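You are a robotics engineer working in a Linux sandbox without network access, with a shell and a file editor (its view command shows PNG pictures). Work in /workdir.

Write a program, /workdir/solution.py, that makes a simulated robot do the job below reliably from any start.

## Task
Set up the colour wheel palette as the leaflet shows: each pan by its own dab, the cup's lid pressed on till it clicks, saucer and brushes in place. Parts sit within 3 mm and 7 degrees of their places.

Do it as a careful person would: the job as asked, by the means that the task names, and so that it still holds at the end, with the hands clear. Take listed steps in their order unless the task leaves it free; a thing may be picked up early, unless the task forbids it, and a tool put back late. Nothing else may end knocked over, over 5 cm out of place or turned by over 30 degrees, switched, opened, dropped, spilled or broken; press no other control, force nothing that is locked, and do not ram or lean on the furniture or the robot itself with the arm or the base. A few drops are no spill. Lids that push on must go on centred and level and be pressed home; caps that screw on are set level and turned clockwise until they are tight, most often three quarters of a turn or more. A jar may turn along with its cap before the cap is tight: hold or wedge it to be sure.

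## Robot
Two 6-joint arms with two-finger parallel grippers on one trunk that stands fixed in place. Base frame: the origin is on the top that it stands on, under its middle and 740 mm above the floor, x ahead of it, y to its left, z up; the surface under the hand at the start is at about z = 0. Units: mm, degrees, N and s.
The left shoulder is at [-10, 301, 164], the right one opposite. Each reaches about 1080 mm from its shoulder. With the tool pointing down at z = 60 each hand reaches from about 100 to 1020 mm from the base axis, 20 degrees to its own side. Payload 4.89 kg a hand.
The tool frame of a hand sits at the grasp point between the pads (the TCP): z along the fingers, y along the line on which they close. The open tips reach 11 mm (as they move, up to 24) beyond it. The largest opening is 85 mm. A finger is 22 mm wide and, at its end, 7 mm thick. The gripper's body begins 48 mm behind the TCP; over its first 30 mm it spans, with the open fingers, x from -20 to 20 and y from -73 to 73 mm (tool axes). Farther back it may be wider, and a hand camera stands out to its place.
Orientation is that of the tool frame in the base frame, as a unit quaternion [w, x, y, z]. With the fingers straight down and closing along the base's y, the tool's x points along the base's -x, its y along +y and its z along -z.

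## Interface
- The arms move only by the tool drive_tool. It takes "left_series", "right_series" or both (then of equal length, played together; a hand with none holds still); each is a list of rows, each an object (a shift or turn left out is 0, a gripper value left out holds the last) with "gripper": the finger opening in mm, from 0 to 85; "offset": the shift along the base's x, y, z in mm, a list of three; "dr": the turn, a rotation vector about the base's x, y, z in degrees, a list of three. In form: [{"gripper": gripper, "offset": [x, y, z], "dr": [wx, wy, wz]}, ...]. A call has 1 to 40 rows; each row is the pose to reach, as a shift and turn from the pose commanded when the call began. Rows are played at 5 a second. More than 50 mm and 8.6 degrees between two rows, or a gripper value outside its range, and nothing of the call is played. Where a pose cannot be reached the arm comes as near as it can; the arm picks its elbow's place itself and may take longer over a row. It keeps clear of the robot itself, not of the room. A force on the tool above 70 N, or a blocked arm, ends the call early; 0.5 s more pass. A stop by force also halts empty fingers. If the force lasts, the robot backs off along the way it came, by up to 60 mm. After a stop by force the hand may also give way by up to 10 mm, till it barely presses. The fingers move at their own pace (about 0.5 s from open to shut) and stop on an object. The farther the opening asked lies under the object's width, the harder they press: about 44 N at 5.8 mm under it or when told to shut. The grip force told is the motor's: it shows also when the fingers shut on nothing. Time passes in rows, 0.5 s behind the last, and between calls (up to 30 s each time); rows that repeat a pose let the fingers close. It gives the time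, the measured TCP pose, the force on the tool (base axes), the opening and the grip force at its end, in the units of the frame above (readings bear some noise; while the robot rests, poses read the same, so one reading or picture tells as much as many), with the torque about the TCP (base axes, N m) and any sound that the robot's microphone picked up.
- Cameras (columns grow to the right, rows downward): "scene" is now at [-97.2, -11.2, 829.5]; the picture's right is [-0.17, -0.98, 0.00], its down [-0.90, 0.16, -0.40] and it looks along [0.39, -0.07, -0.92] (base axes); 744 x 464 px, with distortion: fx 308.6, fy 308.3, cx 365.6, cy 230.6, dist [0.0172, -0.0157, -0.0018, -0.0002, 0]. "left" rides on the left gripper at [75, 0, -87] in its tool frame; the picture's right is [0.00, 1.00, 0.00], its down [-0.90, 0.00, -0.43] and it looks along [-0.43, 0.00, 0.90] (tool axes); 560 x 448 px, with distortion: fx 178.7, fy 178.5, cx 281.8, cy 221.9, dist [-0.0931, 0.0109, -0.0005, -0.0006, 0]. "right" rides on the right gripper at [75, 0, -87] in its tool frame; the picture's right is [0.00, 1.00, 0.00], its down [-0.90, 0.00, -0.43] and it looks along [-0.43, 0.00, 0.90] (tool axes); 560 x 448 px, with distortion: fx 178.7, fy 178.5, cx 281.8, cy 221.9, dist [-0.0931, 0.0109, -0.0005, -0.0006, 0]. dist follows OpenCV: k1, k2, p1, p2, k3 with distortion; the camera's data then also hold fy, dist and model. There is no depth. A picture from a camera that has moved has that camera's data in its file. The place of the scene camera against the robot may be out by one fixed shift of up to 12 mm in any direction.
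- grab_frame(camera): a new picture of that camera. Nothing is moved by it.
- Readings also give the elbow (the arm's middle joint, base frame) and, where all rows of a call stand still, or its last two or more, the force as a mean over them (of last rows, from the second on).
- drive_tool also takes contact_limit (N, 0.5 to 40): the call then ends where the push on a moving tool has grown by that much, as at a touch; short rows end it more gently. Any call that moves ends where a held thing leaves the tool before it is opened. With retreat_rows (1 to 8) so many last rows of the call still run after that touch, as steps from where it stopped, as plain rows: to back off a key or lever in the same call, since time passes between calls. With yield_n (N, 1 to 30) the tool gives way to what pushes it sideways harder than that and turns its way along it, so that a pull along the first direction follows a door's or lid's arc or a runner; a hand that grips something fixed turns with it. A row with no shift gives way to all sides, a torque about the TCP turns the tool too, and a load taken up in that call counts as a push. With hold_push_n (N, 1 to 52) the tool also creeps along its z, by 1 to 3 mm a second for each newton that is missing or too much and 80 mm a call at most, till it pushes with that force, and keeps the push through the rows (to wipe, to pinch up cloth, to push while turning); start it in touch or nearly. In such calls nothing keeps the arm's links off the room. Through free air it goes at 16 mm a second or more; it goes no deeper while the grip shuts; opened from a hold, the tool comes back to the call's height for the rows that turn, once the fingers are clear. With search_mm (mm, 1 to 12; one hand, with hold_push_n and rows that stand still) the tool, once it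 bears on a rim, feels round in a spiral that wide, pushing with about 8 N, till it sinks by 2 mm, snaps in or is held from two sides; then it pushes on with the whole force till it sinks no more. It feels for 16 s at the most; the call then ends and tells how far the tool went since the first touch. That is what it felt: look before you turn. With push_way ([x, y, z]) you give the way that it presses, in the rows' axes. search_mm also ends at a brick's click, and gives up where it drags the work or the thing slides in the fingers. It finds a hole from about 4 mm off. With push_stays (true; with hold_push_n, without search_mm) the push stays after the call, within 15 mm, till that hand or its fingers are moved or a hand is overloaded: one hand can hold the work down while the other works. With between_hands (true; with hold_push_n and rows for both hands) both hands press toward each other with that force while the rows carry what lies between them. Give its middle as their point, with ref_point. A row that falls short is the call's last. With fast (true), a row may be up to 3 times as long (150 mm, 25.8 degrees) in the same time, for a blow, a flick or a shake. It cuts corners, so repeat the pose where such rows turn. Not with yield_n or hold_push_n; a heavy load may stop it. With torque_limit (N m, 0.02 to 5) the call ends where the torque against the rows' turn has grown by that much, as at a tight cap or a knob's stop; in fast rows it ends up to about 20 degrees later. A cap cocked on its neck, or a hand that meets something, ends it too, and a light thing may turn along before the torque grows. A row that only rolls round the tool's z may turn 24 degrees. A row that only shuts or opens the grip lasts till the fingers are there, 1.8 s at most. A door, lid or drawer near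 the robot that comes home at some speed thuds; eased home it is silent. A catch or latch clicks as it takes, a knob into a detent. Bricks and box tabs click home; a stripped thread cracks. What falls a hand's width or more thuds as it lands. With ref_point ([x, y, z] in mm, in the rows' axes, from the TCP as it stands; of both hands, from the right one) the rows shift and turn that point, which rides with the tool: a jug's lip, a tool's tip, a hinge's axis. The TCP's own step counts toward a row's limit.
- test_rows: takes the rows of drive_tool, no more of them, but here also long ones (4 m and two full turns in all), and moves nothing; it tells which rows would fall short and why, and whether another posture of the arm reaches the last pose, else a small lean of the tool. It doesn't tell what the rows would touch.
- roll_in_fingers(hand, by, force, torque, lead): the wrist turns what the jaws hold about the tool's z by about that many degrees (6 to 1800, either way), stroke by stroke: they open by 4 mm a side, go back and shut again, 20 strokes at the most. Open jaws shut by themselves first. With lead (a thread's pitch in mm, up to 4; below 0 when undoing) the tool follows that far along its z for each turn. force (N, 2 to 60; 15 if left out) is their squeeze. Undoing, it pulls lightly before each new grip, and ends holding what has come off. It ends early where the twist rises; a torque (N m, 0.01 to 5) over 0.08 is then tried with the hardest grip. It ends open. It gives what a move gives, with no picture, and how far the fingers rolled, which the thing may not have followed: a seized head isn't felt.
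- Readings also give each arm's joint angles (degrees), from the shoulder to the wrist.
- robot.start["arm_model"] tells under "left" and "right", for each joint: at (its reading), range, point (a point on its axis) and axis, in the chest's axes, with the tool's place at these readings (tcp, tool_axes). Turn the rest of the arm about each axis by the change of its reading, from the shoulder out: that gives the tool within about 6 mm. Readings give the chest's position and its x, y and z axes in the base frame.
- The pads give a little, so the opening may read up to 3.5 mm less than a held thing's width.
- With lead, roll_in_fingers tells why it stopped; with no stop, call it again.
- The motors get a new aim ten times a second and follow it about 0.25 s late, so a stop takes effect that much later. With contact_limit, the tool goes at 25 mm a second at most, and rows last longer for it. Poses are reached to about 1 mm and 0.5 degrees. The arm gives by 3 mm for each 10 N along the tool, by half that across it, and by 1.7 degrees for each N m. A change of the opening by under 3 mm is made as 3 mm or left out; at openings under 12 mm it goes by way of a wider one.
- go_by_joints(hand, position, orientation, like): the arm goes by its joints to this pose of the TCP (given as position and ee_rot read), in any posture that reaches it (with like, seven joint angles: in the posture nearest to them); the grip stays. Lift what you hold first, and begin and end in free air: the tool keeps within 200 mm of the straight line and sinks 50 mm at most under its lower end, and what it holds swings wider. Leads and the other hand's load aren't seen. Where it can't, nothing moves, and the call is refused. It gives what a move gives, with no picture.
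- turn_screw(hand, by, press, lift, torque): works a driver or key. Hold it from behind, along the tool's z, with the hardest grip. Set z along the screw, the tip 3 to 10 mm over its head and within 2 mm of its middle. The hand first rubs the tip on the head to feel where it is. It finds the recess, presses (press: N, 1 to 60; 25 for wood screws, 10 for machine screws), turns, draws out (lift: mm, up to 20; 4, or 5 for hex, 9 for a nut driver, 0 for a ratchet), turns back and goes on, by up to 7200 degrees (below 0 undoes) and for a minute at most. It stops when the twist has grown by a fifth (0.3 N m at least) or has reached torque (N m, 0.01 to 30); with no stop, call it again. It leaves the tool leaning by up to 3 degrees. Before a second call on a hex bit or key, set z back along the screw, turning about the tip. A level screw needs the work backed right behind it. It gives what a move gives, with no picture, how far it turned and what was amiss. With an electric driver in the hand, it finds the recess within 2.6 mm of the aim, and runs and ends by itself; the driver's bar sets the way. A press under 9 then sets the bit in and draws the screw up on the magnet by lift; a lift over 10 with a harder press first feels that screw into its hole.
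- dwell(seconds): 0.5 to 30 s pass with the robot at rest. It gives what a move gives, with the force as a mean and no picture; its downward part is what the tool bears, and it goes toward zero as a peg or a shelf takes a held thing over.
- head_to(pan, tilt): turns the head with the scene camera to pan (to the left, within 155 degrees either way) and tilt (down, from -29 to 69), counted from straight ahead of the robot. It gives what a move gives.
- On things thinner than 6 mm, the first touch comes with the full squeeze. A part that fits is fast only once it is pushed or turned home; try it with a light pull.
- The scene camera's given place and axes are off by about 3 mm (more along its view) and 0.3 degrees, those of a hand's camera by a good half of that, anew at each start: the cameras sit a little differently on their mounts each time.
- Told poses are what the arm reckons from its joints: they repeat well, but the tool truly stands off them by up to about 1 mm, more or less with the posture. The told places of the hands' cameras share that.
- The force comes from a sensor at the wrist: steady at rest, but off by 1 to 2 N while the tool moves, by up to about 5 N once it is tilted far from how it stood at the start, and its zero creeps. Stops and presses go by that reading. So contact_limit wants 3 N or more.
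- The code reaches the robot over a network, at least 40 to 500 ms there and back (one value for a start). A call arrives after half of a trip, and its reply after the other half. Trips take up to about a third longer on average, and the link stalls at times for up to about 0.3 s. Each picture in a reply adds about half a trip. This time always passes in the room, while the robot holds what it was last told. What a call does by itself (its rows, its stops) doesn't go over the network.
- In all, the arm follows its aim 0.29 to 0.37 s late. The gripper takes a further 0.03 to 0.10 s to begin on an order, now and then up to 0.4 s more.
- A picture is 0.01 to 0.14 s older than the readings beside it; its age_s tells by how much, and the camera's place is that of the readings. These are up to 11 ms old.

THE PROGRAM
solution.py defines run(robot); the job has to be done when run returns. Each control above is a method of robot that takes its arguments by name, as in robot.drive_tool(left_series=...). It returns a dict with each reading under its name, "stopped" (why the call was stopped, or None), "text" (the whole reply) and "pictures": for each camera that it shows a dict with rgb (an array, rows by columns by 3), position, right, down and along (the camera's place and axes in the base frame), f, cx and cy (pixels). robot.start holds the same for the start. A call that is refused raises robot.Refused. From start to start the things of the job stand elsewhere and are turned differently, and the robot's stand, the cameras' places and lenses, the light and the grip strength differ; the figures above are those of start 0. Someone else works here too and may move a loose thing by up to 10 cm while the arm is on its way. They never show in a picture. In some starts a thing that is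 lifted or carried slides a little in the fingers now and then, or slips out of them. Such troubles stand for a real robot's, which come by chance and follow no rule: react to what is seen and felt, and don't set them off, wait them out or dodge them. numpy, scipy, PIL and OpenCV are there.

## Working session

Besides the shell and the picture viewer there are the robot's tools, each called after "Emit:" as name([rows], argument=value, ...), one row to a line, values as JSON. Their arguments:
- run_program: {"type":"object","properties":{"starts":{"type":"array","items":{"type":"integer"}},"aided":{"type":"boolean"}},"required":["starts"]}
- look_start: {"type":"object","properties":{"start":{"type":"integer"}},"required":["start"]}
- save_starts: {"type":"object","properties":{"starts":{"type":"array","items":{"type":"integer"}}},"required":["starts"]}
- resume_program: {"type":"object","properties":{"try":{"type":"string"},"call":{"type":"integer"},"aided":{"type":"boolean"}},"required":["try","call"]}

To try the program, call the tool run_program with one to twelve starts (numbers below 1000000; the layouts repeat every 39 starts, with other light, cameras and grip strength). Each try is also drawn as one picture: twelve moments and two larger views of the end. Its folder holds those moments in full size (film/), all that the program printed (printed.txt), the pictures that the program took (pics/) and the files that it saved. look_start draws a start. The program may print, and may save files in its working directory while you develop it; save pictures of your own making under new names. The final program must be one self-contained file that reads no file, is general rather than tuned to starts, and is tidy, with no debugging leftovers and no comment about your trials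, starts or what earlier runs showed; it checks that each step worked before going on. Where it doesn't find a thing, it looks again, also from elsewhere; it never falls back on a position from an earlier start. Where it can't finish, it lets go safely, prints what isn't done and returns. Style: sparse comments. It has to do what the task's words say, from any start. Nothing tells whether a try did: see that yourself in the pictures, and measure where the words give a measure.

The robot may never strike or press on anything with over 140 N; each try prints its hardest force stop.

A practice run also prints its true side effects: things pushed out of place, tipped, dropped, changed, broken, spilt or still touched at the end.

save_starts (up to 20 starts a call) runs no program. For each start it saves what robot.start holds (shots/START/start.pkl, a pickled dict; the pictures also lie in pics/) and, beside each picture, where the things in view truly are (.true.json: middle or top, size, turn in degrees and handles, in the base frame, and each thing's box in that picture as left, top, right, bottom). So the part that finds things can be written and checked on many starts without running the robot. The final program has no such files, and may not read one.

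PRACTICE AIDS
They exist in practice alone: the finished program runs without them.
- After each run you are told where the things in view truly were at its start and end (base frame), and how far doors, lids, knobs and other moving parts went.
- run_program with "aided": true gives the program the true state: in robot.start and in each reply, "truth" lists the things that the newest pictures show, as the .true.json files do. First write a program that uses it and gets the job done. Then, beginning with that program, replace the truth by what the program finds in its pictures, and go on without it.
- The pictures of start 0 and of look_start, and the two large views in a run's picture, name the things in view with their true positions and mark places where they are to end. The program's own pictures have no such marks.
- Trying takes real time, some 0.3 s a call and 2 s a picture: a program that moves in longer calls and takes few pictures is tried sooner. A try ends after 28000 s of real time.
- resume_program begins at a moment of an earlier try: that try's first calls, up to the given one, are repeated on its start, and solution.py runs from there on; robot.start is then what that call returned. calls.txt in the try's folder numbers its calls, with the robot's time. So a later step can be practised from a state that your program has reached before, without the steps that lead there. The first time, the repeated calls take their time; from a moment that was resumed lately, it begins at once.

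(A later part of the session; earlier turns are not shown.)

```bash
cd /workdir && cat solution.py | sed -n 1,520p
```

```text
"""Sets up the colour wheel palette: twelve pans, the cup with its lid, the saucer and two brushes."""
import re

import cv2
import numpy as np
from scipy.optimize import linear_sum_assignment
from scipy.spatial.distance import cdist
from scipy.spatial.transform import Rotation

UP = np.array([0., 0., 1.])
DOWN = np.diag([-1., 1., -1.])


# ---------------------------------------------------------------- geometry

def norm(v):
    return np.linalg.norm(v, axis=-1)


def unit(v):
    return v / np.maximum(norm(v), 1e-9)[..., None]


def dot(a, b):
    return (a * b).sum(-1)


def rotation(v):
    return Rotation.from_rotvec(np.array(v, float), degrees=True).as_matrix()


def rotvec(R):
    return Rotation.from_matrix(R).as_rotvec(degrees=True)


def yawed(angle):
    return rotation(np.multiply.outer(angle, UP))


def frame(p=(0, 0, 0), R=np.eye(3)):
    p = np.asarray(p, float)
    T = np.zeros(np.broadcast_shapes(p.shape[:-1], R.shape[:-2]) + (4, 4))
    T[..., :3, :3], T[..., :3, 3], T[..., 3, 3] = R, p, 1
    return T


def inverse(T):
    return np.linalg.inv(T)


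def apply(T, points):
    return np.asarray(points, float) @ T[:3, :3].T + T[:3, 3]


def shifted(T, by):
    return frame(T[..., :3, 3] + by, T[..., :3, :3])


def angle_between(a, b):
    return np.degrees(np.arccos(np.clip(dot(unit(a), unit(b)), -1, 1)))


def swing(a, b):
    """Rotation vector of the shortest turn from direction a to direction b."""
    return unit(np.cross(a, b)) * angle_between(a, b)


def heading(v):
    return np.degrees(np.arctan2(v[..., 1], v[..., 0]))


def wrap(angle, period=360):
    return (angle + period / 2) % period - period / 2


def tool_pose(q):
    """Pose from (x, y, z, yaw, lean about x, lean about y); all zero angles point straight down."""
    q = np.asarray(q, float)
    lean = rotation(q[..., [4, 5, 5]] * [1, 1, 0])
    return frame(q[..., :3], lean @ yawed(q[..., 3]) @ DOWN)


def ring(radius, z=0., count=24):
    a = np.arange(count) * 2 * np.pi / count
    return np.c_[radius * np.cos(a), radius * np.sin(a), np.full(count, float(z))]


# ---------------------------------------------------------------- robot model

def fingertip(width):
    """How far the fingertips reach beyond the TCP at this opening."""
    return np.sqrt(57.15 ** 2 - (width / 2 - 5) ** 2) - 32.6


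def hand_balls(width):
    """The hand with its camera as balls (x, y, z, radius) in the tool frame."""
    tip, half = fingertip(width), width / 2
    balls = [(0, 0, -76, 28), (0, 0, -115, 42), (0, 0, -158, 45), (0, 0, -200, 45), (76, 0, -108, 26)]
    balls += [(-46, y, z, 12.5) for y in (-13, 0, 13) for z in (-98, -112)]
    for s in (-1, 1):
        balls += [(x, s * (half + 3.5), tip - back, 4.2) for x in (-7.5, 0, 7.5) for back in (3.5, 14)]
        balls += [(0, s * (half + 8), tip - 27, 11), (0, s * (half + 18), tip - 48, 17), (0, s * 50, -72, 21)]
    return np.array(balls, float)


def segment_distance(p, a, b):
    t = np.clip(dot(p - a, b - a) / dot(b - a, b - a), 0, 1)
    return norm(p - a - t[..., None] * (b - a))


def block(at, top, radius=0., half=(0., 0.), yaw=0.):
    """An upright obstacle whose footprint is a rectangle grown by radius."""
    return (at[0], at[1], np.cos(np.radians(yaw)), np.sin(np.radians(yaw)), half[0], half[1], radius, top)


def block_distance(p, blocks):
    x, y, c, s, hx, hy, radius, top = np.array(blocks, np.float32).T
    p = p.astype(np.float32)
    dx, dy, dz = p[..., :1] - x, p[..., 1:2] - y, p[..., 2:] - top
    u, v = abs(dx * c + dy * s) - hx, abs(dy * c - dx * s) - hy
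    side = np.hypot(np.maximum(u, 0), np.maximum(v, 0)) + np.minimum(np.maximum(u, v), 0) - radius
    return (np.hypot(np.maximum(side, 0), np.maximum(dz, 0)) + np.minimum(np.maximum(side, dz), 0)).min(-1)


class Posture:
    """Where the links of one arm (side 1 left, -1 right) are for an array of tool poses."""

    def __init__(self, side, T):
        x, y, z, p = (T[:, :3, k] for k in range(4))
        base = np.array([60., 420. * side, 164.])
        flange = p - 242 * z
        span = norm((flange - base)[:, :2])
        self.pan = heading(flange - base) + side * np.degrees(np.arcsin(np.minimum(134 / span, 1)))
        out = yawed(self.pan)[:, :, 0]
        inward = side * np.cross(out, UP)
        axis = unit(side * np.cross(inward, z))
        wrist = flange - 100 * axis
        reach, height = dot(wrist - base, out), wrist[:, 2] - base[2]
        bend = np.arccos(np.clip((reach ** 2 + height ** 2 - 425 ** 2 - 392 ** 2) / (2 * 425 * 392), -1, 1))
        lift = np.arctan2(reach, height) - np.arctan2(392 * np.sin(bend), 425 + 392 * np.cos(bend))
        elbow = base + 425 * (np.sin(lift)[:, None] * out + np.cos(lift)[:, None] * UP)
        self.roll = np.degrees(np.arctan2(dot(y, axis), -dot(x, axis)))
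        self.room = 6 * np.min([172 - abs(self.roll), 163 - np.degrees(bend), np.degrees(bend) - 10,
                                (span - 140) / 6, 70 - abs(angle_between(z, inward) - 90)], 0)
        fore = wrist - 127 * inward
        self.wrist = np.stack([flange, flange + 35 * axis, wrist], 1)
        self.forearm = np.stack([wrist - 64 * inward] + [fore + t * (elbow - fore) for t in (0, .2, .4, .6, .8)], 1)
        self.bars = [(base + 60 * inward, base + 150 * inward, 63), (base + 137 * inward, elbow + 137 * inward, 88)]


STAND = [block((60, -420), 217, 85), block((60, 420), 217, 85), block((0, 0), 52, 55), block((0, 0), 170, 28)]
FEET = np.vstack([(ring(54, 62, 6) @ yawed(8).T + [60, 420, 0]) * [1, s, 1] for s in (-1, 1)])  # guard balls
CAMERA = np.array([75., 0, -87, 1])
MAST = np.array([[10., 0, 100], [-100., 0, 830]])


# ---------------------------------------------------------------- pictures

def cuboid(xs, ys, zs):
    return np.array([(x, y, z) for x in xs for y in ys for z in zs], float)


def plane(xs, ys, z):
    return np.stack(np.broadcast_arrays(xs[None], ys[:, None], z), -1)


class View:
    """A picture with its camera; arm is the one that carries the camera, if any."""

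    def __init__(self, picture, arm=None):
        self.rgb = cv2.GaussianBlur(picture['rgb'].astype(np.float32), (0, 0), .45)
        u, _, v = np.linalg.svd(np.array([picture[key] for key in ('right', 'down', 'along')], float))
        self.axes, self.place, self.arm = u @ v, np.array(picture['position'], float), arm
        self.focal = np.array([picture['f'], picture.get('fy', picture['f'])])
        self.centre = np.array([picture['cx'], picture['cy']])
        self.dist = np.array(picture.get('dist', [0] * 5), float)
        self.open = np.zeros(self.rgb.shape[:2], np.uint8)
        self.open[3:-3, 3:-3] = 1
        if arm:
            self.tool = arm.pose
            self.mask_fingers(arm.reading('opening'))

    def mask_fingers(self, width):
        tip, half = fingertip(width), width / 2 + 1
        for s in (-1, 1):
            finger = cuboid((-11.5, 11.5), (s * half, s * (half + 7.5)), (tip - 42, tip + .5))
            links = np.array([(18, half + 8, tip - 40), (14, half + 24, tip - 48), (-14, half + 24, tip - 44),
                              (-14, half + 8, tip - 26), (-20, half, tip - 42), (20, half, tip - 42),
                              (16, half + 36, -66), (25, half + 36, -95), (25, 10, -95)]) * [1, s, 1]
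            for points in (finger, links):
                self.mask(apply(self.tool, points))
        self.mask(apply(self.tool, np.vstack([cuboid([12], (-32, 32), [-47]), cuboid([40], (-40, 40), [-92])])))

    def mask(self, points):
        cv2.fillConvexPoly(self.open, cv2.convexHull(self.project(points).round().astype(np.int32)), 0)

    @property
    def origin(self):
        return self.place + self.tool[:3, :3] @ self.arm.camera_shift if self.arm else self.place

    def project(self, points):
        local = (points - self.origin) @ self.axes.T
        xy = local[..., :2] / np.maximum(local[..., 2:], norm(local[..., :2])[..., None] / 3 + 1e-6)
        x, y = xy[..., 0], xy[..., 1]
        r = np.minimum(x * x + y * y, 5)
        k1, k2, p1, p2, k3 = self.dist
        gain = 1 + r * (k1 + r * (k2 + r * k3))
        bent = [x * gain + 2 * p1 * x * y + p2 * (r + 2 * x * x), y * gain + p1 * (r + 2 * y * y) + 2 * p2 * x * y]
        return np.stack(bent, -1) * self.focal + self.centre

    @staticmethod
    def lookup(image, uv, how):
        uv = uv.astype(np.float32)
        flat = uv.reshape(-1, uv.shape[-2], 2)
        return cv2.remap(image, flat, None, how).reshape(uv.shape[:-1] + image.shape[2:])

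    def colours(self, uv):
        return self.lookup(self.rgb, uv, cv2.INTER_LINEAR) / np.float32(self.arm.white if self.arm else 1)

    def sees(self, uv):
        return self.lookup(self.open, uv, cv2.INTER_NEAREST) > 0

    def sample(self, points):
        uv = self.project(points)
        return self.colours(uv), self.sees(uv)

    def overexposed(self, points):
        return np.median(self.lookup(self.rgb, self.project(points), cv2.INTER_LINEAR).max(-1)) > 248

    def scale(self, point):
        """Pixels per mm at that point."""
        return self.focal[0] / norm(point - self.origin)

    def top_view(self, xs, ys, z):
        return self.sample(plane(xs, ys, z))

    def edges(self, uv, normals, reach, slope):
        """Along each normal, the offset and strength of the best edge; slope rates colour steps."""
        steps = np.arange(-reach - 1, reach + 1.01, 1 / 3)
        line = uv[:, None] + steps[None, :, None] * normals[:, None]
        colours = self.colours(line)
        strength = slope(colours[:, :-4], colours[:, 4:])
        steps = steps[2:-2]
        left, middle, right = strength[:, :-2], strength[:, 1:-1], strength[:, 2:]
        tops = np.where((middle >= left) & (middle >= right), middle, 0)
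        best = (np.arange(len(uv)), (tops * (1 - .5 * (steps[1:-1] / (reach + 1)) ** 2)).argmax(1))
        curve = np.minimum(left[best] - 2 * middle[best] + right[best], -1e-9)
        offset = steps[1:-1][best[1]] + np.clip((left[best] - right[best]) / curve / 2, -1, 1) / 3
        seen = self.sees(uv) & self.sees(uv + normals * (offset[:, None] + 1))
        return offset, np.maximum(tops[best], 0), seen


def whitening(inner, outer):
    """How much whiter it gets from the inner colour to the outer one."""
    return (outer.min(-1) - inner.min(-1)) / (inner.mean(-1) + outer.mean(-1) + 30) * 2


def tint(rgb):
    """Colour without its brightness, as two opponent channels."""
    r, g, b = np.moveaxis(rgb / (rgb.sum(-1, keepdims=True) + 25), -1, 0)
    return np.stack([(2 * r - g - b) / 2, (g - b) * .866], -1)


def shades(rgb):
    """Tint and log brightness, weighted so that distances between colours compare."""
    return np.concatenate([2.5 * tint(rgb), np.log(rgb.mean(-1, keepdims=True) + 20)], -1)


def hue_match(rgb, hue, full):
    """0 to 1: how far the colour leans toward the hue (an angle); 1 from the saturation full on."""
    along, across = np.moveaxis(tint(rgb) @ yawed(hue)[:2, :2], -1, 0)
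    return np.clip((along - 2 * abs(across)) / full, 0, 1)


def seen_colours(views, points):
    return np.vstack([rgb[seen] for rgb, seen in (view.sample(points) for view in views)])


def peaks(score, xs, ys, count, apart):
    """The highest places of a map as (value, x, y, index), at least apart cells from each other."""
    score, found = np.array(score, np.float32), []
    for _ in range(count):
        j, i = np.unravel_index(score.argmax(), score.shape)
        found.append((score[j, i], xs[i], ys[j], (j, i)))
        cv2.circle(score, (int(i), int(j)), apart, -9, -1)
    return found


def fit_edges(views, outline, start, raters, reaches, prior, floor=.03):
    """Moves a model until its outlines lie on edges in the views.

    outline(view, x) gives the image normals and a function that maps parameters to the outline's pixels.
    Returns the parameters and, for each view, how well each visible outline point is backed by an edge.
    """
    x = np.array(start, float)
    for reach in reaches:
        matches = []
        for view, slope in zip(views, raters):
            pixels, normals, unit_length = outline(view, x)
            uv = pixels(x)
            span = max(reach * unit_length, 1.4)
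            offset, strength, seen = view.edges(uv, normals, span, slope)
            weight = seen * strength / (strength + floor)
            matches.append((pixels, normals, uv + offset[:, None] * normals, weight, seen, span))
        for _ in range(3):
            def misses(x):
                return np.concatenate([dot(m[0](x) - m[2], m[1]) for m in matches] + [prior(x)])

            miss = misses(x)
            slopes = np.stack([(misses(x + d) - miss) * 100 for d in np.eye(len(x)) / 100], 1)
            weights = np.concatenate([m[3] / (1 + (dot(m[0](x) - m[2], m[1]) * 3.5 / m[5]) ** 2) for m in matches])
            weighted = slopes.T * np.r_[weights, np.ones(len(miss) - len(weights))]
            x = x - np.linalg.solve(weighted @ slopes + .003 * np.eye(len(x)), weighted @ miss)
    return x, [(m[3] * np.exp(-(dot(m[0](x) - m[2], m[1]) / .8) ** 2))[m[4]] for m in matches]


# ---------------------------------------------------------------- the palette

PAINTS = {  # in the leaflet's order: direction on the wheel, hue, saturation, lightness against the surroundings
    'red': (30, 0, .35, -.3), 'orange': (60, 24, .31, -.12), 'yellow': (90, 51, .27, .03),
    'blue': (300, -130, .26, -.27), 'purple': (330, -90, .175, -.27), 'pink': (0, -30, .14, .12),
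    'beige': (210, 39, .106, .13), 'green': (240, 116, .205, -.35), 'teal': (270, -178, .21, -.2),
    'grey': (120, -131, .026, -.12), 'black': (150, -127, .01, -.77), 'brown': (180, 19, .165, -.5)}
EMPTY_WELL, BARE_WHITE = (38, .028, -.3), (0, 0., .35)
PALETTE_TOP, WELL_FLOOR, SOCKET_TOP = 15., 9., 36.
DAB = (99.5, 6.9, 16.3)


def palette_outline():
    """Points and outward normals of the dabs' rims in the palette's frame."""
    circle = ring(1, count=14)
    points = [(circle * [DAB[1], DAB[2], 0] + [DAB[0], 0, PALETTE_TOP]) @ yawed(a).T for a in range(0, 360, 30)]
    normals = [unit(circle * [DAB[2], DAB[1], 0]) @ yawed(a).T for a in range(0, 360, 30)]
    return np.vstack(points), np.vstack(normals)


def flat_pose(x):
    return frame([x[0], x[1], 0], yawed(x[2]))


def spot_palette(view):
    """Rough place and turn of the wheel of dabs, with a score."""
    step = 3.
    xs, ys = np.arange(30, 600, step), np.arange(-480, 420, step)
    rgb, seen = view.top_view(xs, ys, PALETTE_TOP)
    colour = cv2.GaussianBlur(tint(rgb), (0, 0), 1.)
    colour = (colour - cv2.GaussianBlur(colour, (0, 0), 7.)) * seen[..., None]
    maps = []
    for angle, hue, saturation, _ in PAINTS.values():
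        if saturation > .13:
            along, across = np.moveaxis(colour @ yawed(hue)[:2, :2], -1, 0)
            match = np.clip((along - abs(across)) / .06, 0, 1).astype(np.float32)
            maps.append((angle, np.pad(cv2.GaussianBlur(match, (0, 0), 1.), 40)))
    best = (0, None)
    for yaw in range(0, 360, 4):
        total = 0
        for angle, match in maps:
            i, j = 40 + np.round(yawed(yaw + angle)[:2, 0] * DAB[0] / step).astype(int)
            total = total + match[j:j + len(ys), i:i + len(xs)]
        j, i = np.unravel_index(total.argmax(), total.shape)
        if total[j, i] / len(maps) > best[0]:
            best = (total[j, i] / len(maps), np.array([xs[i], ys[j], yaw]))
    return best


def fit_palette(views, start, reaches=(7, 4, 2, 1), arm=None):
    """Refines the palette's (x, y, yaw); given an arm, also where its camera really sits."""
    points, normals = palette_outline()

    def outline(view, x):
        def pixels(x):
            shift = view.tool[:3, :3] @ x[4:] if arm else 0
            return view.project(apply(flat_pose(x), points + x[3] * normals) - shift)

        along = pixels(x + np.eye(len(x))[3]) - pixels(x)
        ahead = view.project(apply(flat_pose(x), points + np.cross(UP, normals)))
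        across = unit(ahead - view.project(apply(flat_pose(x), points)))[:, ::-1] * [1, -1]
        return pixels, across * np.sign(dot(across, along))[:, None], view.scale(np.r_[x[:2], 0])

    x, backing = fit_edges(views, outline, np.r_[start, np.zeros(4 if arm else 1)], [whitening] * len(views),
                           reaches, lambda x: x[3:] * [1, .05, .05, .05][:len(x) - 3], floor=.05)
    return x, np.concatenate(backing)


def white_balance(views, palette):
    """The colour cast of the views, from the brighter unclipped parts of the palette's white hub."""
    hub = apply(palette, np.vstack([ring(radius, PALETTE_TOP, 36) for radius in (33, 40, 47)]))
    rgb = seen_colours(views, hub)
    rgb = rgb[np.argsort(rgb.max(1))][:max((rgb.max(1) < 222).sum(), 20)]
    rgb = rgb[len(rgb) // 2:] + 1
    return np.median(rgb / rgb.mean(1, keepdims=True), 0)


# ---------------------------------------------------------------- the parts

MAT = 6.
WIDE, NARROW = (7, 5, 3, 2, 1, 1), (4, 3, 2, 1, 1)


def silhouette(view, T, solid, spacing=2.2):
    """Points of a convex solid (in its own frame) on its outline in the view, with the outward image normals."""
    uv = view.project(apply(T, solid))
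    order = cv2.convexHull(uv.astype(np.float32), returnPoints=False)[:, 0]
    order = np.r_[order, order[0]]
    length = np.r_[0, np.cumsum(norm(np.diff(uv[order], axis=0)))]
    count = int(np.clip(length[-1] / spacing, 24, 70))
    at = np.interp((np.arange(count) + .5) / count * length[-1], length, np.arange(len(order)))
    below = np.minimum(at.astype(int), len(order) - 2)
    a, b, t = order[below], order[below + 1], (at - below)[:, None]
    normals = unit(uv[b] - uv[a])[:, ::-1] * [1, -1]
    return solid[a] * (1 - t) + solid[b] * t, normals * np.sign(dot(normals, uv[a] - uv.mean(0)))[:, None]


def moved(T, x, pivot):
    """The pose T, turned by x[3:6] about its point pivot and shifted by x[:3]."""
    R = rotation(x[3:6]) @ T[:3, :3]
    return frame(apply(T, pivot) + x[:3] - R @ pivot, R)


def leaving(colour):
    """Rates steps out of a patch of that colour, whether lit or shaded."""
    own = tint(colour)

    def slope(inner, outer):
        before, after, lighter = norm(tint(inner) - own), norm(tint(outer) - own), whitening(inner, outer)
        step = np.maximum(lighter, -lighter / 2) + 3 * (after - before)
        return step / (1 + (before / (.04 + .35 * norm(own))) ** 2)

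    return slope


def mismatch(looks, paint, spread):
    hue, saturation, lightness = paint
    along, across = looks[:2] @ yawed(hue)[:2, :2]
    return norm(np.array([(along - saturation) / max(.012 + .25 * min(along, saturation), .02),
                          across / (.012 + .06 * saturation), (looks[2] - lightness) / spread]))


def mean_backing(backing):
    return np.nansum(backing) / max(np.isfinite(backing).sum(), 1)


def crisp(slope):
    """The slope without soft shadow edges, averaged along the outline."""
    def rate(inner, outer):
        steps = slope(inner, outer)
        return cv2.blur(steps - .7 * cv2.blur(steps, (13, 1), borderType=cv2.BORDER_REPLICATE), (1, 3))

    return rate


def best_turns(rate, layers, seens, angles):
    """Rates each top view turned by each angle; gives the best mean rating per cell and the angle that had it."""
    rows, columns = seens[0].shape
    big, maps = int(np.hypot(rows, columns)), []
    for angle in angles:
        turn = cv2.getRotationMatrix2D((columns / 2, rows / 2), angle, 1)
        turn[:, 2] += (big - columns) / 2, (big - rows) / 2
        total = 0
        for image, seen in zip(layers, seens):
            score = rate(cv2.warpAffine(np.float32(image), turn, (big, big)))
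            score = cv2.warpAffine(score, turn, (columns, rows), flags=cv2.WARP_INVERSE_MAP)
            total = total + cv2.dilate(score, np.ones((3, 3))) * seen
        maps.append(total / np.maximum(sum(seens), 1.3))
    return cv2.GaussianBlur(np.max(maps, 0), (0, 0), .8), np.array(angles)[np.argmax(maps, 0)]


def spot_rectangles(views, xs, ys, z, half):
    """Rated poses at which the views show an even rectangle of those half sides with sharp, straight edges."""
    a, b = np.round(np.array(half) / (xs[1] - xs[0])).astype(int)
    kernel = np.array([[-.5, 0, 1, 0, -.5]])

    def size_of(image):
        return np.sqrt(cv2.transform(image * image, np.ones((1, 3))))

    def rate(image):
        ends = cv2.filter2D(cv2.blur(image, (1, 3)), -1, kernel)
        flanks = cv2.filter2D(cv2.blur(image, (3, 1)), -1, kernel.T)
        busy = size_of(ends) + size_of(flanks)
        inside = cv2.blur(busy, (2 * a - 11, max(2 * b - 11, 1))) * 1.3 + .006
        sides = []
        for bend, axis, window, slack, offset in ((ends, 1, (1, 2 * b - 5), (1, 3), a),
                                                  (flanks, 0, (2 * a - 7, 1), (3, 1), b)):
            line = cv2.dilate(size_of(cv2.blur(bend, window)), np.ones(slack))
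            clutter = cv2.dilate(cv2.blur(busy, window), np.ones(slack))
            sides += [np.roll(line, s, axis) / (np.roll(clutter, s, axis) + inside) for s in (-offset, offset)]
        return np.sqrt(np.sqrt(np.prod(np.array(sides) + .1, 0))) - .1

    tops, seens = zip(*(view.top_view(xs, ys, z) for view in views))
    best, angles = best_turns(rate, [shades(rgb) for rgb in tops], seens, range(0, 180, 10))
    return [(score, frame([x, y, z], yawed(angles[at]))) for score, x, y, at in peaks(best, xs, ys, 70, 17)]


class Part:
    """A thing to be placed. Its frame sits in the middle of its underside; pose is where it was last known to be."""
    size = solid = balls = lows = None
    seat_turns = range(0, 360, 20)
    radius, squeeze, depth, level_bonus = 0, 4.5, PALETTE_TOP - WELL_FLOOR, .03
    least_slant, pushes, roll_axis, play = 0, (4, 7), 0, 2.8

    def __init__(self, name, seat):
        self.name, self.seat, self.size = name, seat, np.array(self.size, float)
        self.pose, self.views, self.lost, self.done = None, [], True, False
        self.misses, self.hunches, self.tried_grips = [], [], []

    def found(self, T, views):
        self.pose, self.views, self.lost, self.hunches = T, list(views), False, []

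    def follow_hunch(self, least):
        rating, *sighting = max(self.hunches + [(least,)], key=lambda hunch: hunch[0])
        if rating > least:
            self.found(*sighting)

    def missed(self):
        self.lost = True
        self.misses.append(self.middle(self.pose)[:2])

    def doubted(self, T):
        """Whether the part was believed to be there twice before, and was not."""
        return sum(norm(self.middle(T)[:2] - miss) < 16 for miss in self.misses) > 1
```

```bash
cd /workdir && cat solution.py | sed -n 520,1000p
```

```text
        return sum(norm(self.middle(T)[:2] - miss) < 16 for miss in self.misses) > 1

    @staticmethod
    def upright(T):
        return T[2, 2] > .65

    def middle(self, T):
        return apply(T, UP * self.size[2] / 2)

    def rest(self, T):
        """The frame and the size of the part as it lies: z is the axis that is most nearly up."""
        k = abs(T[2, :3]).argmax()
        z, x = np.eye(3)[k] * np.sign(T[2, k]), np.eye(3)[int(k == 0)]
        turn = np.c_[x, np.cross(z, x), z]
        size = self.size @ abs(turn)
        return frame(UP * self.size[2] / 2 - z * size[2] / 2, turn), size

    def tilt(self, T):
        return angle_between((T @ self.rest(T)[0])[:3, 2], UP)

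    def twist(self, T, other):
        return 0 if self.radius else abs(wrap(heading(T[:3, 0]) - heading(other[:3, 0]), 180))

    def levelled(self, T):
        return moved(T, np.r_[0, 0, 0, swing((T @ self.rest(T)[0])[:3, 2], UP)], self.solid.mean(0))

    def lowest(self, T):
        return (apply(T, self.balls[:, :3])[:, 2] - self.balls[:, 3]).min()

    def blocks(self):
        middle, yaw = self.middle(self.pose), heading((self.pose @ self.rest(self.pose)[0])[:3, 0])
        points, size = apply(self.pose, self.balls[:, :3]), self.balls[0, 3]
        reach = (points - middle) @ yawed(yaw)[:, :2]
        if self.round_now():
            return [block(middle, points[:, 2].max() + size, norm(reach).max() + size)]
        return [block(middle, points[:, 2].max() + size, size, abs(reach).max(0), yaw)]

    def round_now(self):
        return self.radius > 0 and abs(self.pose[2, 2]) > .65

    def heights(self):
        """How far above its underside the fingertips may be when they grip it as it lies."""
        return self.lows if self.round_now() or not self.radius else (self.radius - 4.5, self.radius - 3)

    @property
    def above(self):
        return self.rest(self.pose)[1][2] - self.heights()[0] + 14

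    def grips(self, level):
        """Ways to hold the part as it lies: costs, tool poses in its frame, widths, openings, and which are exact.

        Level 0 holds it nearly straight, 1 leans the hand, and 2 and 3 also grip it askew or off its middle.
        """
        rest, size = self.rest(self.pose)
        leans = range(-36, 66, (4, 4, 5, 10)[level]) if level else range(-16, 17, 8)
        odd = ([0], [0], (-1, 0, 1), (-2, -1, 0, 1, 2))[level]
        turns = range(0, 360, (60 if level > 1 else 20) if self.round_now() else 90)
        lean, turn, low, shift, skew, roll = (
            a.ravel() for a in np.meshgrid(leans, turns, self.heights(), np.unique(np.sign(odd)), odd, odd))
        width, length = np.where(turn % 180 == 0, size[[1, 0], None], size[:2, None])
        sin, uneven = np.sin(np.radians(lean)), width / 2 * np.sin(np.radians(12 * abs(roll)))
        low = np.maximum(low, uneven + 1.5)
        R = rotation(np.outer(lean, [0, 1, 0])) @ DOWN
        tip = np.c_[shift * (0 if self.round_now() else np.minimum(.29 * length, 16)) - 11 * sin, 0 * sin,
                    low - 2 * abs(lean) / 65 + 11 * abs(sin) - 10]
        wrist = frame(10 * UP, yawed(turn + 16 * skew) @ rotation(np.outer(roll, [12, 0, 0])))
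        reach = fingertip(np.minimum(width, 85) - 2)
        tools = rest @ wrist @ frame(tip - reach[:, None] * R[:, :, 2], R)
        over_rim = tools[:, 2, 3] + reach * tools[:, 2, 2] - 11 * abs(tools[:, 2, 0]) - min(self.depth, self.lows[0])
        slant = angle_between(tools[:, :3, 2], -UP)
        righted = (tools[:, 2, :3] @ (rotation(np.outer(range(-35, 66, 5), [0, 1, 0])) @ DOWN)[:, 2].T).max(1)
        askew = (1 - abs(tools[:, self.roll_axis, 1])) * (not self.upright(self.pose))
        cost = (5 * askew + slant / (3 if self.round_now() else 8) + 12 * (1 - righted) + (low - low.min()) / 2
                + 2.5 * abs(shift) + 2 * abs(skew) + 3 * abs(roll))
        exact = (skew == 0) & (roll == 0) & (slant < 47) & (over_rim > -2)
        sound = (width < 60) & (low + uneven < size[2] - 4.6)
        return [a[sound] for a in (cost, tools, width, width + 12 + 8 * abs(skew), exact)]

    def awkward(self, T):
        """The cost of being put down in that attitude."""
        tilt = angle_between(T[:3, 2], UP)
        return tilt / 6 if tilt < 28 else 10 + self.tilt(T) / 3 + tilt / 15

    def spot_fallen(self, views, area, ground):
        return []

    def recognised(self, views, T, seat):
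        """Whether the thing seen at the pose T, in or by the part's seat, has the part's colour."""
        return self.coloured(views, T) > .5

    def contour(self, view, T):
        return silhouette(view, T, self.solid)

    def fit(self, views, start, reaches, prior):
        """The pose near start that fits the views, and the outline's backing in each view."""
        pivot, spin = self.solid.mean(0), start[:3, 2] * self.radius

        def outline(view, x):
            points, normals = self.contour(view, moved(start, x, pivot))

            def pixels(x):
                return view.project(apply(moved(start, x, pivot), points)) + (x[6] - .4) * normals

            return pixels, normals, view.scale(apply(start, pivot))

        x, backing = fit_edges(views, outline, np.zeros(7), [crisp(self.slope([v], start)) for v in views], reaches,
                               lambda x: np.r_[prior(moved(start, x, pivot)), x[6] * 3, x[3:6] @ spin])
        return moved(start, x, pivot), backing

    def measure(self, views, start, reaches=WIDE):
        """Fits the part as lying level and as lying tilted; gives the better pose and its backing per view."""
        axis, height, results = self.rest(start)[0][:3, 2], self.middle(start)[2], []
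        level_bonus, play = self.level_bonus if self.upright(start) else .1, 8 if len(views) > 1 else 1
        for T, freedom, bonus in ((self.levelled(start), .01, level_bonus), (start, .7, 0)):
            T, backing = self.fit(views, T, reaches,
                                  lambda T: np.r_[(self.middle(T)[2] - height) / play, T[:2, :3] @ axis / freedom])
            results.append((np.mean(np.concatenate([[0]] + backing)) + bonus, T, backing))
        _, T, backing = max(results, key=lambda result: result[0])
        return T, np.array([b.mean() if len(b) > 8 else np.nan for b in backing])


class Pan(Part):
    size = (34, 22, 16)
    solid = cuboid((-15.7, 15.7), (-9.7, 9.7), (12.5, 15.5))
    cake = cuboid(np.linspace(-11, 11, 6), (-5, 0, 5), [15.5])
    dab = cuboid((25, 27.5, 30), range(-8, 9, 4), [PALETTE_TOP - WELL_FLOOR])
    body = cuboid((-17, 17), (-11, 11), (0, 12))
    balls = np.c_[cuboid((-14, 0, 14), (-8, 8), (3, 13)), np.full(12, 3.5)]
    seat_turns, lows = (0, 180), (6, 8, 9.5)
    attitudes = [rotation([roll, 0, 0]) @ yawed(yaw)
                 for roll, yaw in ((0, 0), (90, 0), (-90, 0), (180, 0), (90, 90), (-90, 90))]

    def __init__(self, colour, on_deck):
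        angle, *self.paint = PAINTS[colour]
        self.on_deck = on_deck
        super().__init__(colour + ' pan', frame(R=yawed(angle)) @ frame([72, 0, WELL_FLOOR]))

    @property
    def roll_axis(self):
        return int(abs(self.pose[2, 0]) > .65)

    def top_face(self, T):
        return self.body[np.argsort(apply(T, self.body)[:, 2])[4:]]

    def contour(self, view, T):
        return silhouette(view, T, self.solid if self.upright(T) else self.top_face(T))

    def colour(self, views, T):
        """The colour of the paint, or of the body's upper face if the pan has fallen over."""
        if self.upright(T):
            points = self.cake
        else:
            face = self.top_face(T)
            points = np.vstack([face * t + face.mean(0) * (1 - t) for t in (.15, .3, .45, .6)])
        rgb = seen_colours(views, apply(T, points))
        rgb = rgb[np.argsort(rgb.max(1))][:max((rgb.max(1) < 235).sum(), len(rgb) // 3)]
        return np.median(rgb, 0) if len(rgb) else np.ones(3)

    def slope(self, views, T):
        return leaving(self.colour(views, T)) if self.upright(T) else lambda inner, outer: whitening(outer, inner)

    def looks(self, views, T):
        """Tint of the paint, and its lightness against the surroundings."""
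        colour = self.colour(views, T)
        around = seen_colours(views, ring(30) + self.middle(T) * [1, 1, 0] + UP * MAT).mean(1)
        return np.r_[tint(colour), np.log((colour.mean() + 5) / (np.median(np.r_[around, 150]) + 5))]

    def coloured(self, views, T):
        looks = self.looks(views, T)
        if self.upright(T):
            return 1.3 - self.unlike(looks, T, .45) / 5
        return 1.1 - mismatch(looks, BARE_WHITE, .3) / 6 + (self.paint_edge(views, T) - .3) / 2 * (T[2, 2] > -.7)

    def recognised(self, views, T, seat):
        """Overexposed paint loses its colour, but still looks like the dab beside it."""
        def like_dab(view):
            dab = seen_colours([view], apply(seat, self.dab))
            return len(dab) > 5 and norm(tint(np.median(dab, 0)) - tint(self.colour([view], T))) < .065

        glaring = [view for view in views if self.upright(T) and view.overexposed(apply(T, self.cake))]
        return super().recognised(views, T, seat) or any(like_dab(view) for view in glaring)

    def paint_edge(self, views, T):
        """0 to 1: how well the strip of paint shows beside the upper wall of a pan that has fallen over."""
        long_side, _, up = self.rest(T)[0][:3, :3].T
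        edge = (np.outer(np.linspace(-.75, .75, 9), long_side) + up) * [15.7, 9.7, 0]
        rgb = seen_colours(views, apply(T, np.vstack([edge + z * UP for z in (13.5, 14.5)])))
        hue, saturation, lightness = self.paint
        expected = np.r_[2.5 * saturation * yawed(hue)[:2, 0], (lightness - BARE_WHITE[2]) / 3]
        step = (shades(rgb) - shades(self.colour(views, T))) * [1, 1, 1 / 3] / dot(expected, expected)
        along = step @ expected
        across = norm(step * norm(expected) - np.outer(along, unit(expected)))
        return np.clip(along - across, 0, 1).sum() / max(len(rgb), 1)

    def laid(self, T, attitude):
        """The pose in which the pan lies where it is at T, but in another attitude."""
        other = frame(R=yawed(heading((T @ self.rest(T)[0])[:3, 0])) @ attitude)
        aside = (self.middle(T) - self.middle(other)) * [1, 1, 0]
        return shifted(other, aside + (self.lowest(T) - self.lowest(other)) * UP)

    def measure(self, views, start, reaches=WIDE):
        if self.upright(start):
            return Part.measure(self, views, start, reaches)
        starts = [start] + [self.laid(start, attitude) for attitude in self.attitudes]
        return max((Part.measure(self, views, T, reaches) for T in starts),
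                   key=lambda found: 2 * mean_backing(found[1]) + min(self.coloured(views, found[0]), 1.1))

    def spot_fallen(self, views, area, ground):
        found = []
        for k, half, height in ((1, (17, 6.3), 22), (3, (17, 11), 16), (4, (11, 6.3), 34)):
            turn = frame(R=self.attitudes[k])
            for score, face in spot_rectangles(views, *area(1.25), ground + height, half):
                T = face @ turn @ frame(-self.top_face(turn).mean(0))
                found.append((score - mismatch(self.looks(views, T), BARE_WHITE, .3) / 12, T))
        return found

    def unlike(self, looks, T, spread=.27):
        """How unlike this pan's paint those looks at the pose T are; about 1 is usual."""
        own, rival = mismatch(looks, self.paint, spread), mismatch(looks, BARE_WHITE, .25)
        if self.on_deck(T[:3, 3]):
            rival = min(rival, mismatch(looks, EMPTY_WELL, .17))
        return own + 3 * (rival + 1 < own)


class Round(Part):
    """The cup and the saucer; they are measured by the inner edge of their rims."""

    def __init__(self, name, seat, radius, height, rim, low, hues, saturation):
        self.size, self.radius, self.lows = (2 * radius, 2 * radius, height), radius, (low, low + 3)
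        self.hues, self.saturation, self.solid = hues, saturation, ring(rim, height, 40)
        self.balls = np.c_[np.vstack([ring(radius - 4, z, 8) for z in (4, height - 4)]), np.full(16, 4.5)]
        super().__init__(name, seat)

    def slope(self, views, T):
        return whitening

    def likeness(self, rgb):
        return np.max([hue_match(rgb, hue, self.saturation) for hue in self.hues], 0)

    def coloured(self, views, T):
        rgb = seen_colours(views, apply(T, ring(19, self.size[2])))
        return self.likeness(rgb).sum() / max(len(rgb), 1)

    def spot(self, views, area, ground):
        """Rated places where the views show a ring of this part's colour and size."""
        xs, ys = area(2.)
        radius = norm(plane(*[np.arange(-44, 44.1, 2)] * 2, 0))
        band, outside = (radius > 14) & (radius < 24), (radius > 35) & (radius < 44)
        kernel, total, count = band / band.sum() - .6 * outside / outside.sum(), 0, 0
        for view in views:
            rgb, seen = view.top_view(xs, ys, self.size[2] + ground)
            total = total + cv2.filter2D(self.likeness(rgb) * seen, -1, kernel) * seen
            count = count + seen
        total = total / np.maximum(count, 1.3)
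        return [(score, frame([x, y, ground])) for score, x, y, _ in peaks(total, xs, ys, 6, 15)]


class Saucer(Round):
    def __init__(self, on_deck):
        self.on_deck = on_deck
        super().__init__('saucer', frame([-136, 0, WELL_FLOOR]), 24, 18, 21, 7.5, [168], .05)

    def slope(self, views, T):
        """On the palette, where the glaze inside mirrors the light, rates steps onto the rim's own colour."""
        rgb, inside = (seen_colours(views, apply(T, np.vstack([ring(r, self.size[2], 36) for r in radii])))
                       for radii in (np.linspace(18, 27, 5), (9, 15)))
        if not (len(rgb) and self.on_deck(T[:3, 3])):
            return whitening
        rim = np.median(rgb[np.argsort(rgb[:, 0] - rgb[:, 1])[:len(rgb) // 8 + 1]], 0)

        def rate(inner, outer):
            before, after = norm(shades(inner) - shades(rim)), norm(shades(outer) - shades(rim))
            return (before - after) / (1 + (after / .2) ** 2)

        return rate if (inside.min(1) > rim.min()).sum() > 10 else whitening


class Lid(Round):
    level_bonus, squeeze, depth, pushes, play = .05, 6, 8, (4, 8, 16), 4

    def __init__(self):
        hues = (54, 66)  # the second when overexposed
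        super().__init__('lid', frame([0, 0, WELL_FLOOR + 36]), 26.5, 12, 26.8, 2.5, hues, .15)
        self.solid = np.vstack([ring(26.8, z, 40) for z in (0, 12)])

    def slope(self, views, T):
        def rate(inner, outer):
            red, green, blue = np.moveaxis(inner - outer, -1, 0)
            return np.maximum(((red + green) / 2 - blue) / 70, -blue / 100)

        return rate


class Brush(Part):
    size = (12, 12, 140)
    solid = cuboid([0], [0], (22, 92))
    balls = np.c_[cuboid([0], [0], np.linspace(7, 133, 10)), np.full(10, 7.5)]
    radius, lows, squeeze, depth = 6, [73.5], 8, SOCKET_TOP - WELL_FLOOR
    least_slant, roll_axis, play = 22, 1, 4

    def __init__(self, name, side, red):
        super().__init__(name, frame([123.6, 33.1 * side, WELL_FLOOR]))
        self.red = red

    def awkward(self, T):
        return abs(angle_between(T[:3, 2], UP) - 90) / 3

    def hidden(self, T):
        """How much of the foot is inside a holder."""
        return 22 * (self.upright(T) and T[2, 3] < 20)

    def holder(self):
        return [block(self.pose[:3, 3], 29, 12)] if self.upright(self.pose) else []

    def blocks(self):
        return super().blocks() + self.holder()

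    def handle(self, rgb):
        """Grows with a colour's likeness to this brush's handle."""
        return tint(rgb) @ np.float32([3, -3]) if self.red else -np.log(rgb.max(-1) + 15)

    def slope(self, views, T):
        return lambda inner, outer: self.handle(inner) - self.handle(outer)

    def contour(self, view, T):
        """The flanks of the handle and the fronts of its ends."""
        front = unit(apply(inverse(T), view.origin) * [1, 1, 0])
        side, foot = np.cross(UP, front), self.hidden(T)
        pairs = [(5.4 * s * side + z * UP, s * side) for s in (-1, 1) for z in np.linspace(foot + 12, 86, 14)]
        pairs += [(5 * front * (z > 0) + s * side + z * UP, way * UP)
                  for z, way in ((foot, -1), (92, 1)) for s in (-1.5, 0, 1.5)]
        points, outward = np.array(pairs).transpose(1, 0, 2)
        return points, unit(view.project(apply(T, points + outward)) - view.project(apply(T, points)))

    def evidence(self, views, feet, axis=UP):
        """For each of the feet, how well slanting views show the handle with its ferrule, and a holder round it."""
        total, count, foot = 0, 0, 22 * (axis[2] > .65)
        for view in views:
            ray = view.origin - feet - 100 * axis
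            side = unit(np.cross(axis, ray))
            front = np.cross(side, axis)

            def likeness(z, aside=0):
                return self.handle(view.sample(feet + z * axis + aside * side + 5 * front * (aside == 0))[0])

            flanks = [likeness(z) - np.maximum(likeness(z, -11), likeness(z, 11)) for z in range(foot + 12, 90, 9)]
            ends = np.clip([likeness(85) - likeness(101), likeness(foot + 12) - likeness(foot - 10)], -.3, .5)
            holder = [hue_match(view.sample(feet + 22 * axis + 9 * way)[0], 25, .08) for way in (front, side, -side)]
            weight = view.sample(feet + 60 * axis)[1] * np.clip((angle_between(ray, axis) - 8.5) / 13, 0, 1)
            total = total + weight * np.array([np.clip(flanks, -.3, .5).mean(0) + ends.mean(0), np.mean(holder, 0)])
            count = count + weight
        return total / np.maximum(count, .5)

    def coloured(self, views, T):
        return self.evidence(views, T[None, :3, 3], T[:3, 2])[0, 0] + .1

    def spot(self, views, area, ground):
        xs, ys = area(2.)
        handle, holder = self.evidence(views, plane(xs, ys, MAT))
        score = cv2.GaussianBlur(handle + holder / 2 - .5, (0, 0), .7)
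        return [(score, frame([x, y, MAT])) for score, x, y, _ in peaks(score, xs, ys, 6, 10)]

    def spot_fallen(self, views, area, ground):
        def rate(image):
            ridge = np.clip(image - np.maximum(np.roll(image, 5, 0), np.roll(image, -5, 0)), -.3, .5)
            beyond = np.minimum(*(np.roll(cv2.blur(ridge, (7, 1)), s, 1) for s in (-28, 28)))
            return 2 * cv2.blur(ridge, (43, 1)) - np.maximum(beyond, 0) * 2

        xs, ys = area(2.)
        tops, seens = zip(*(view.top_view(xs, ys, ground + 6) for view in views))
        plain = self.handle(np.float32([[150] * 3]))
        layers = [np.where(seen, self.handle(rgb), plain) for rgb, seen in zip(tops, seens)]
        best, angles = best_turns(rate, layers, seens, range(0, 180, 5))
        return [(score, frame([x, y, ground + 6], yawed(angles[at]) @ rotation([0, 90, 0])) @ frame(-46 * UP))
                for score, x, y, at in peaks(best, xs, ys, 12, 20)]

    def tuft(self, views, T):
        """How much the ferrule and the hair stand out where they would be at this pose."""
        total = 0
        for view in views:
            side = unit(np.cross(T[:3, 2], view.origin - apply(T, 110 * UP)))
            line = apply(T, cuboid([0], [0], range(98, 128, 3)))
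            rgb, seen = view.sample(line + np.multiply.outer([0, -10, 10], side)[:, None])
            total += (np.minimum(norm(shades(rgb[1:]) - shades(rgb[0])).min(0), .4) * seen[0]).mean()
        return total

    def measure(self, views, start, reaches=WIDE):
        if not self.upright(start):
            T, backing = Part.measure(self, views, start, (12, 9, *reaches))
            turned = T @ frame(92 * UP, rotation([180, 0, 0]))
            if self.tuft(views, turned) > self.tuft(views, T):
                return Part.measure(self, views, turned, reaches)
            return T, backing
        T, backing = self.fit(views, start, reaches, lambda T: np.r_[T[2, 3] - start[2, 3], T[:2, 2] * 100])
        slants = [angle_between(view.origin - apply(T, 100 * UP), UP) for view in views]
        return T, np.array([b.mean() if len(b) > 8 and slant > 14 else np.nan for b, slant in zip(backing, slants)])


def leaflet_parts(on_deck):
    return [Pan(colour, on_deck) for colour in PAINTS] + [
        Round('cup', frame([0, 0, WELL_FLOOR]), 24, 44, 22.3, 22, [-150], .07), Lid(), Saucer(on_deck),
        Brush('quill brush', -1, False), Brush('wash brush', 1, True)]


# ---------------------------------------------------------------- moving

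class Trouble(Exception):
    """A step did not work; the caller looks again and retries."""


class NoWay(Trouble):
    """No way to do it was found, and nothing was touched."""


class Arm:
    def __init__(self, job, name, side):
        self.job, self.robot, self.name, self.side = job, job.robot, name, side
        self.width = self.asked = 85.
        self.load = np.zeros((0, 4))
        self.camera_shift, self.white, self.calibrated = np.zeros(3), np.ones(3), False
        self.held = self.grip = None

    def reading(self, key):
        return self.job.state[f'{self.name}_{key}']

    @property
    def pose(self):
        w, x, y, z = self.reading('ee_rot')
        return frame(self.reading('position'), Rotation.from_quat([x, y, z, w]).as_matrix())

    @property
    def other(self):
        return next(arm for arm in self.job.arms if arm is not self)

    def coords(self, T):
        """Inverse of tool_pose, with the yaw unwound to the turn that the wrist really has."""
        lean = swing(-UP, T[:3, 2])
        yaw = heading((rotation(-lean) @ T[:3, :3] @ DOWN)[:, 0])
        posture = Posture(self.side, T[None])
        wound = posture.pan[0] - posture.roll[0]
        return np.r_[T[:3, 3], wound + wrap(yaw - wound), lean[:2]]

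    def balls(self, T, width, load):
        local = np.vstack([hand_balls(width), load])
        posture = Posture(self.side, T)
        hand = T[:, None, :3, 3] + local[:, :3] @ T[:, :3, :3].transpose(0, 2, 1)
        centres = np.concatenate([hand, posture.wrist, posture.forearm], 1)
        return centres, np.r_[local[:, 3], 45, 45, 53, [52] * 6], posture

    def clearance(self, T, blocks, width=None, load=None):
        """For each pose, the least room to the robot itself, to the furniture and to the blocks."""
        T = np.reshape(T, (-1, 4, 4))
        p, r, posture = self.balls(T, self.width if width is None else width, self.load if load is None else load)
        own = [(segment_distance(p[:, :-6], a[:, None], b[:, None]) - r[:-6] - size).min(1)
               for a, b, size in posture.bars]
        q, sizes, away = self.other.balls(self.other.pose[None], self.other.width, self.other.load)
        big, theirs = r > 15, sizes > 15
        near = [(norm(p[:, big, None] - q[0, theirs]) - r[big, None] - sizes[theirs]).min((1, 2)) - 15]
        near += [(segment_distance(p, a[0], b[0]) - r - size).min(1) - 15 for a, b, size in away.bars]
        feet = cdist(p.reshape(-1, 3), FEET).min(1).reshape(p.shape[:2]) - 56
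        fixed = np.min([segment_distance(p, *MAST) - 20, block_distance(p, STAND), feet], 0) - 2
        around = np.minimum(self.job.furniture_distance(p), block_distance(p, blocks))
        return np.min([posture.room, np.min(own, 0) - 2, *near, (np.minimum(fixed, around) - r).min(1)], 0)

    def rows(self, poses, width=None):
        start = self.pose
        grip = {} if width is None else {'gripper': float(width)}
        rows, turn = [], np.zeros(3)
        for T in poses:
            short = rotvec(T[:3, :3] @ start[:3, :3].T)
            turn = min((short, short - 360 * unit(short)), key=lambda v: norm(v - turn))
            rows.append({'offset': (T[:3, 3] - start[:3, 3]).tolist(), 'dr': turn.tolist(), **grip})
        return rows

    def drive(self, rows, **options):
        try:
            self.job.state = self.robot.drive_tool(**{self.name + '_series': rows}, **options)
        except self.robot.Refused as refusal:
            raise Trouble(f'move refused: {refusal}')
        self.job.listen(self.job.state)
        return self.job.state['stopped']
```

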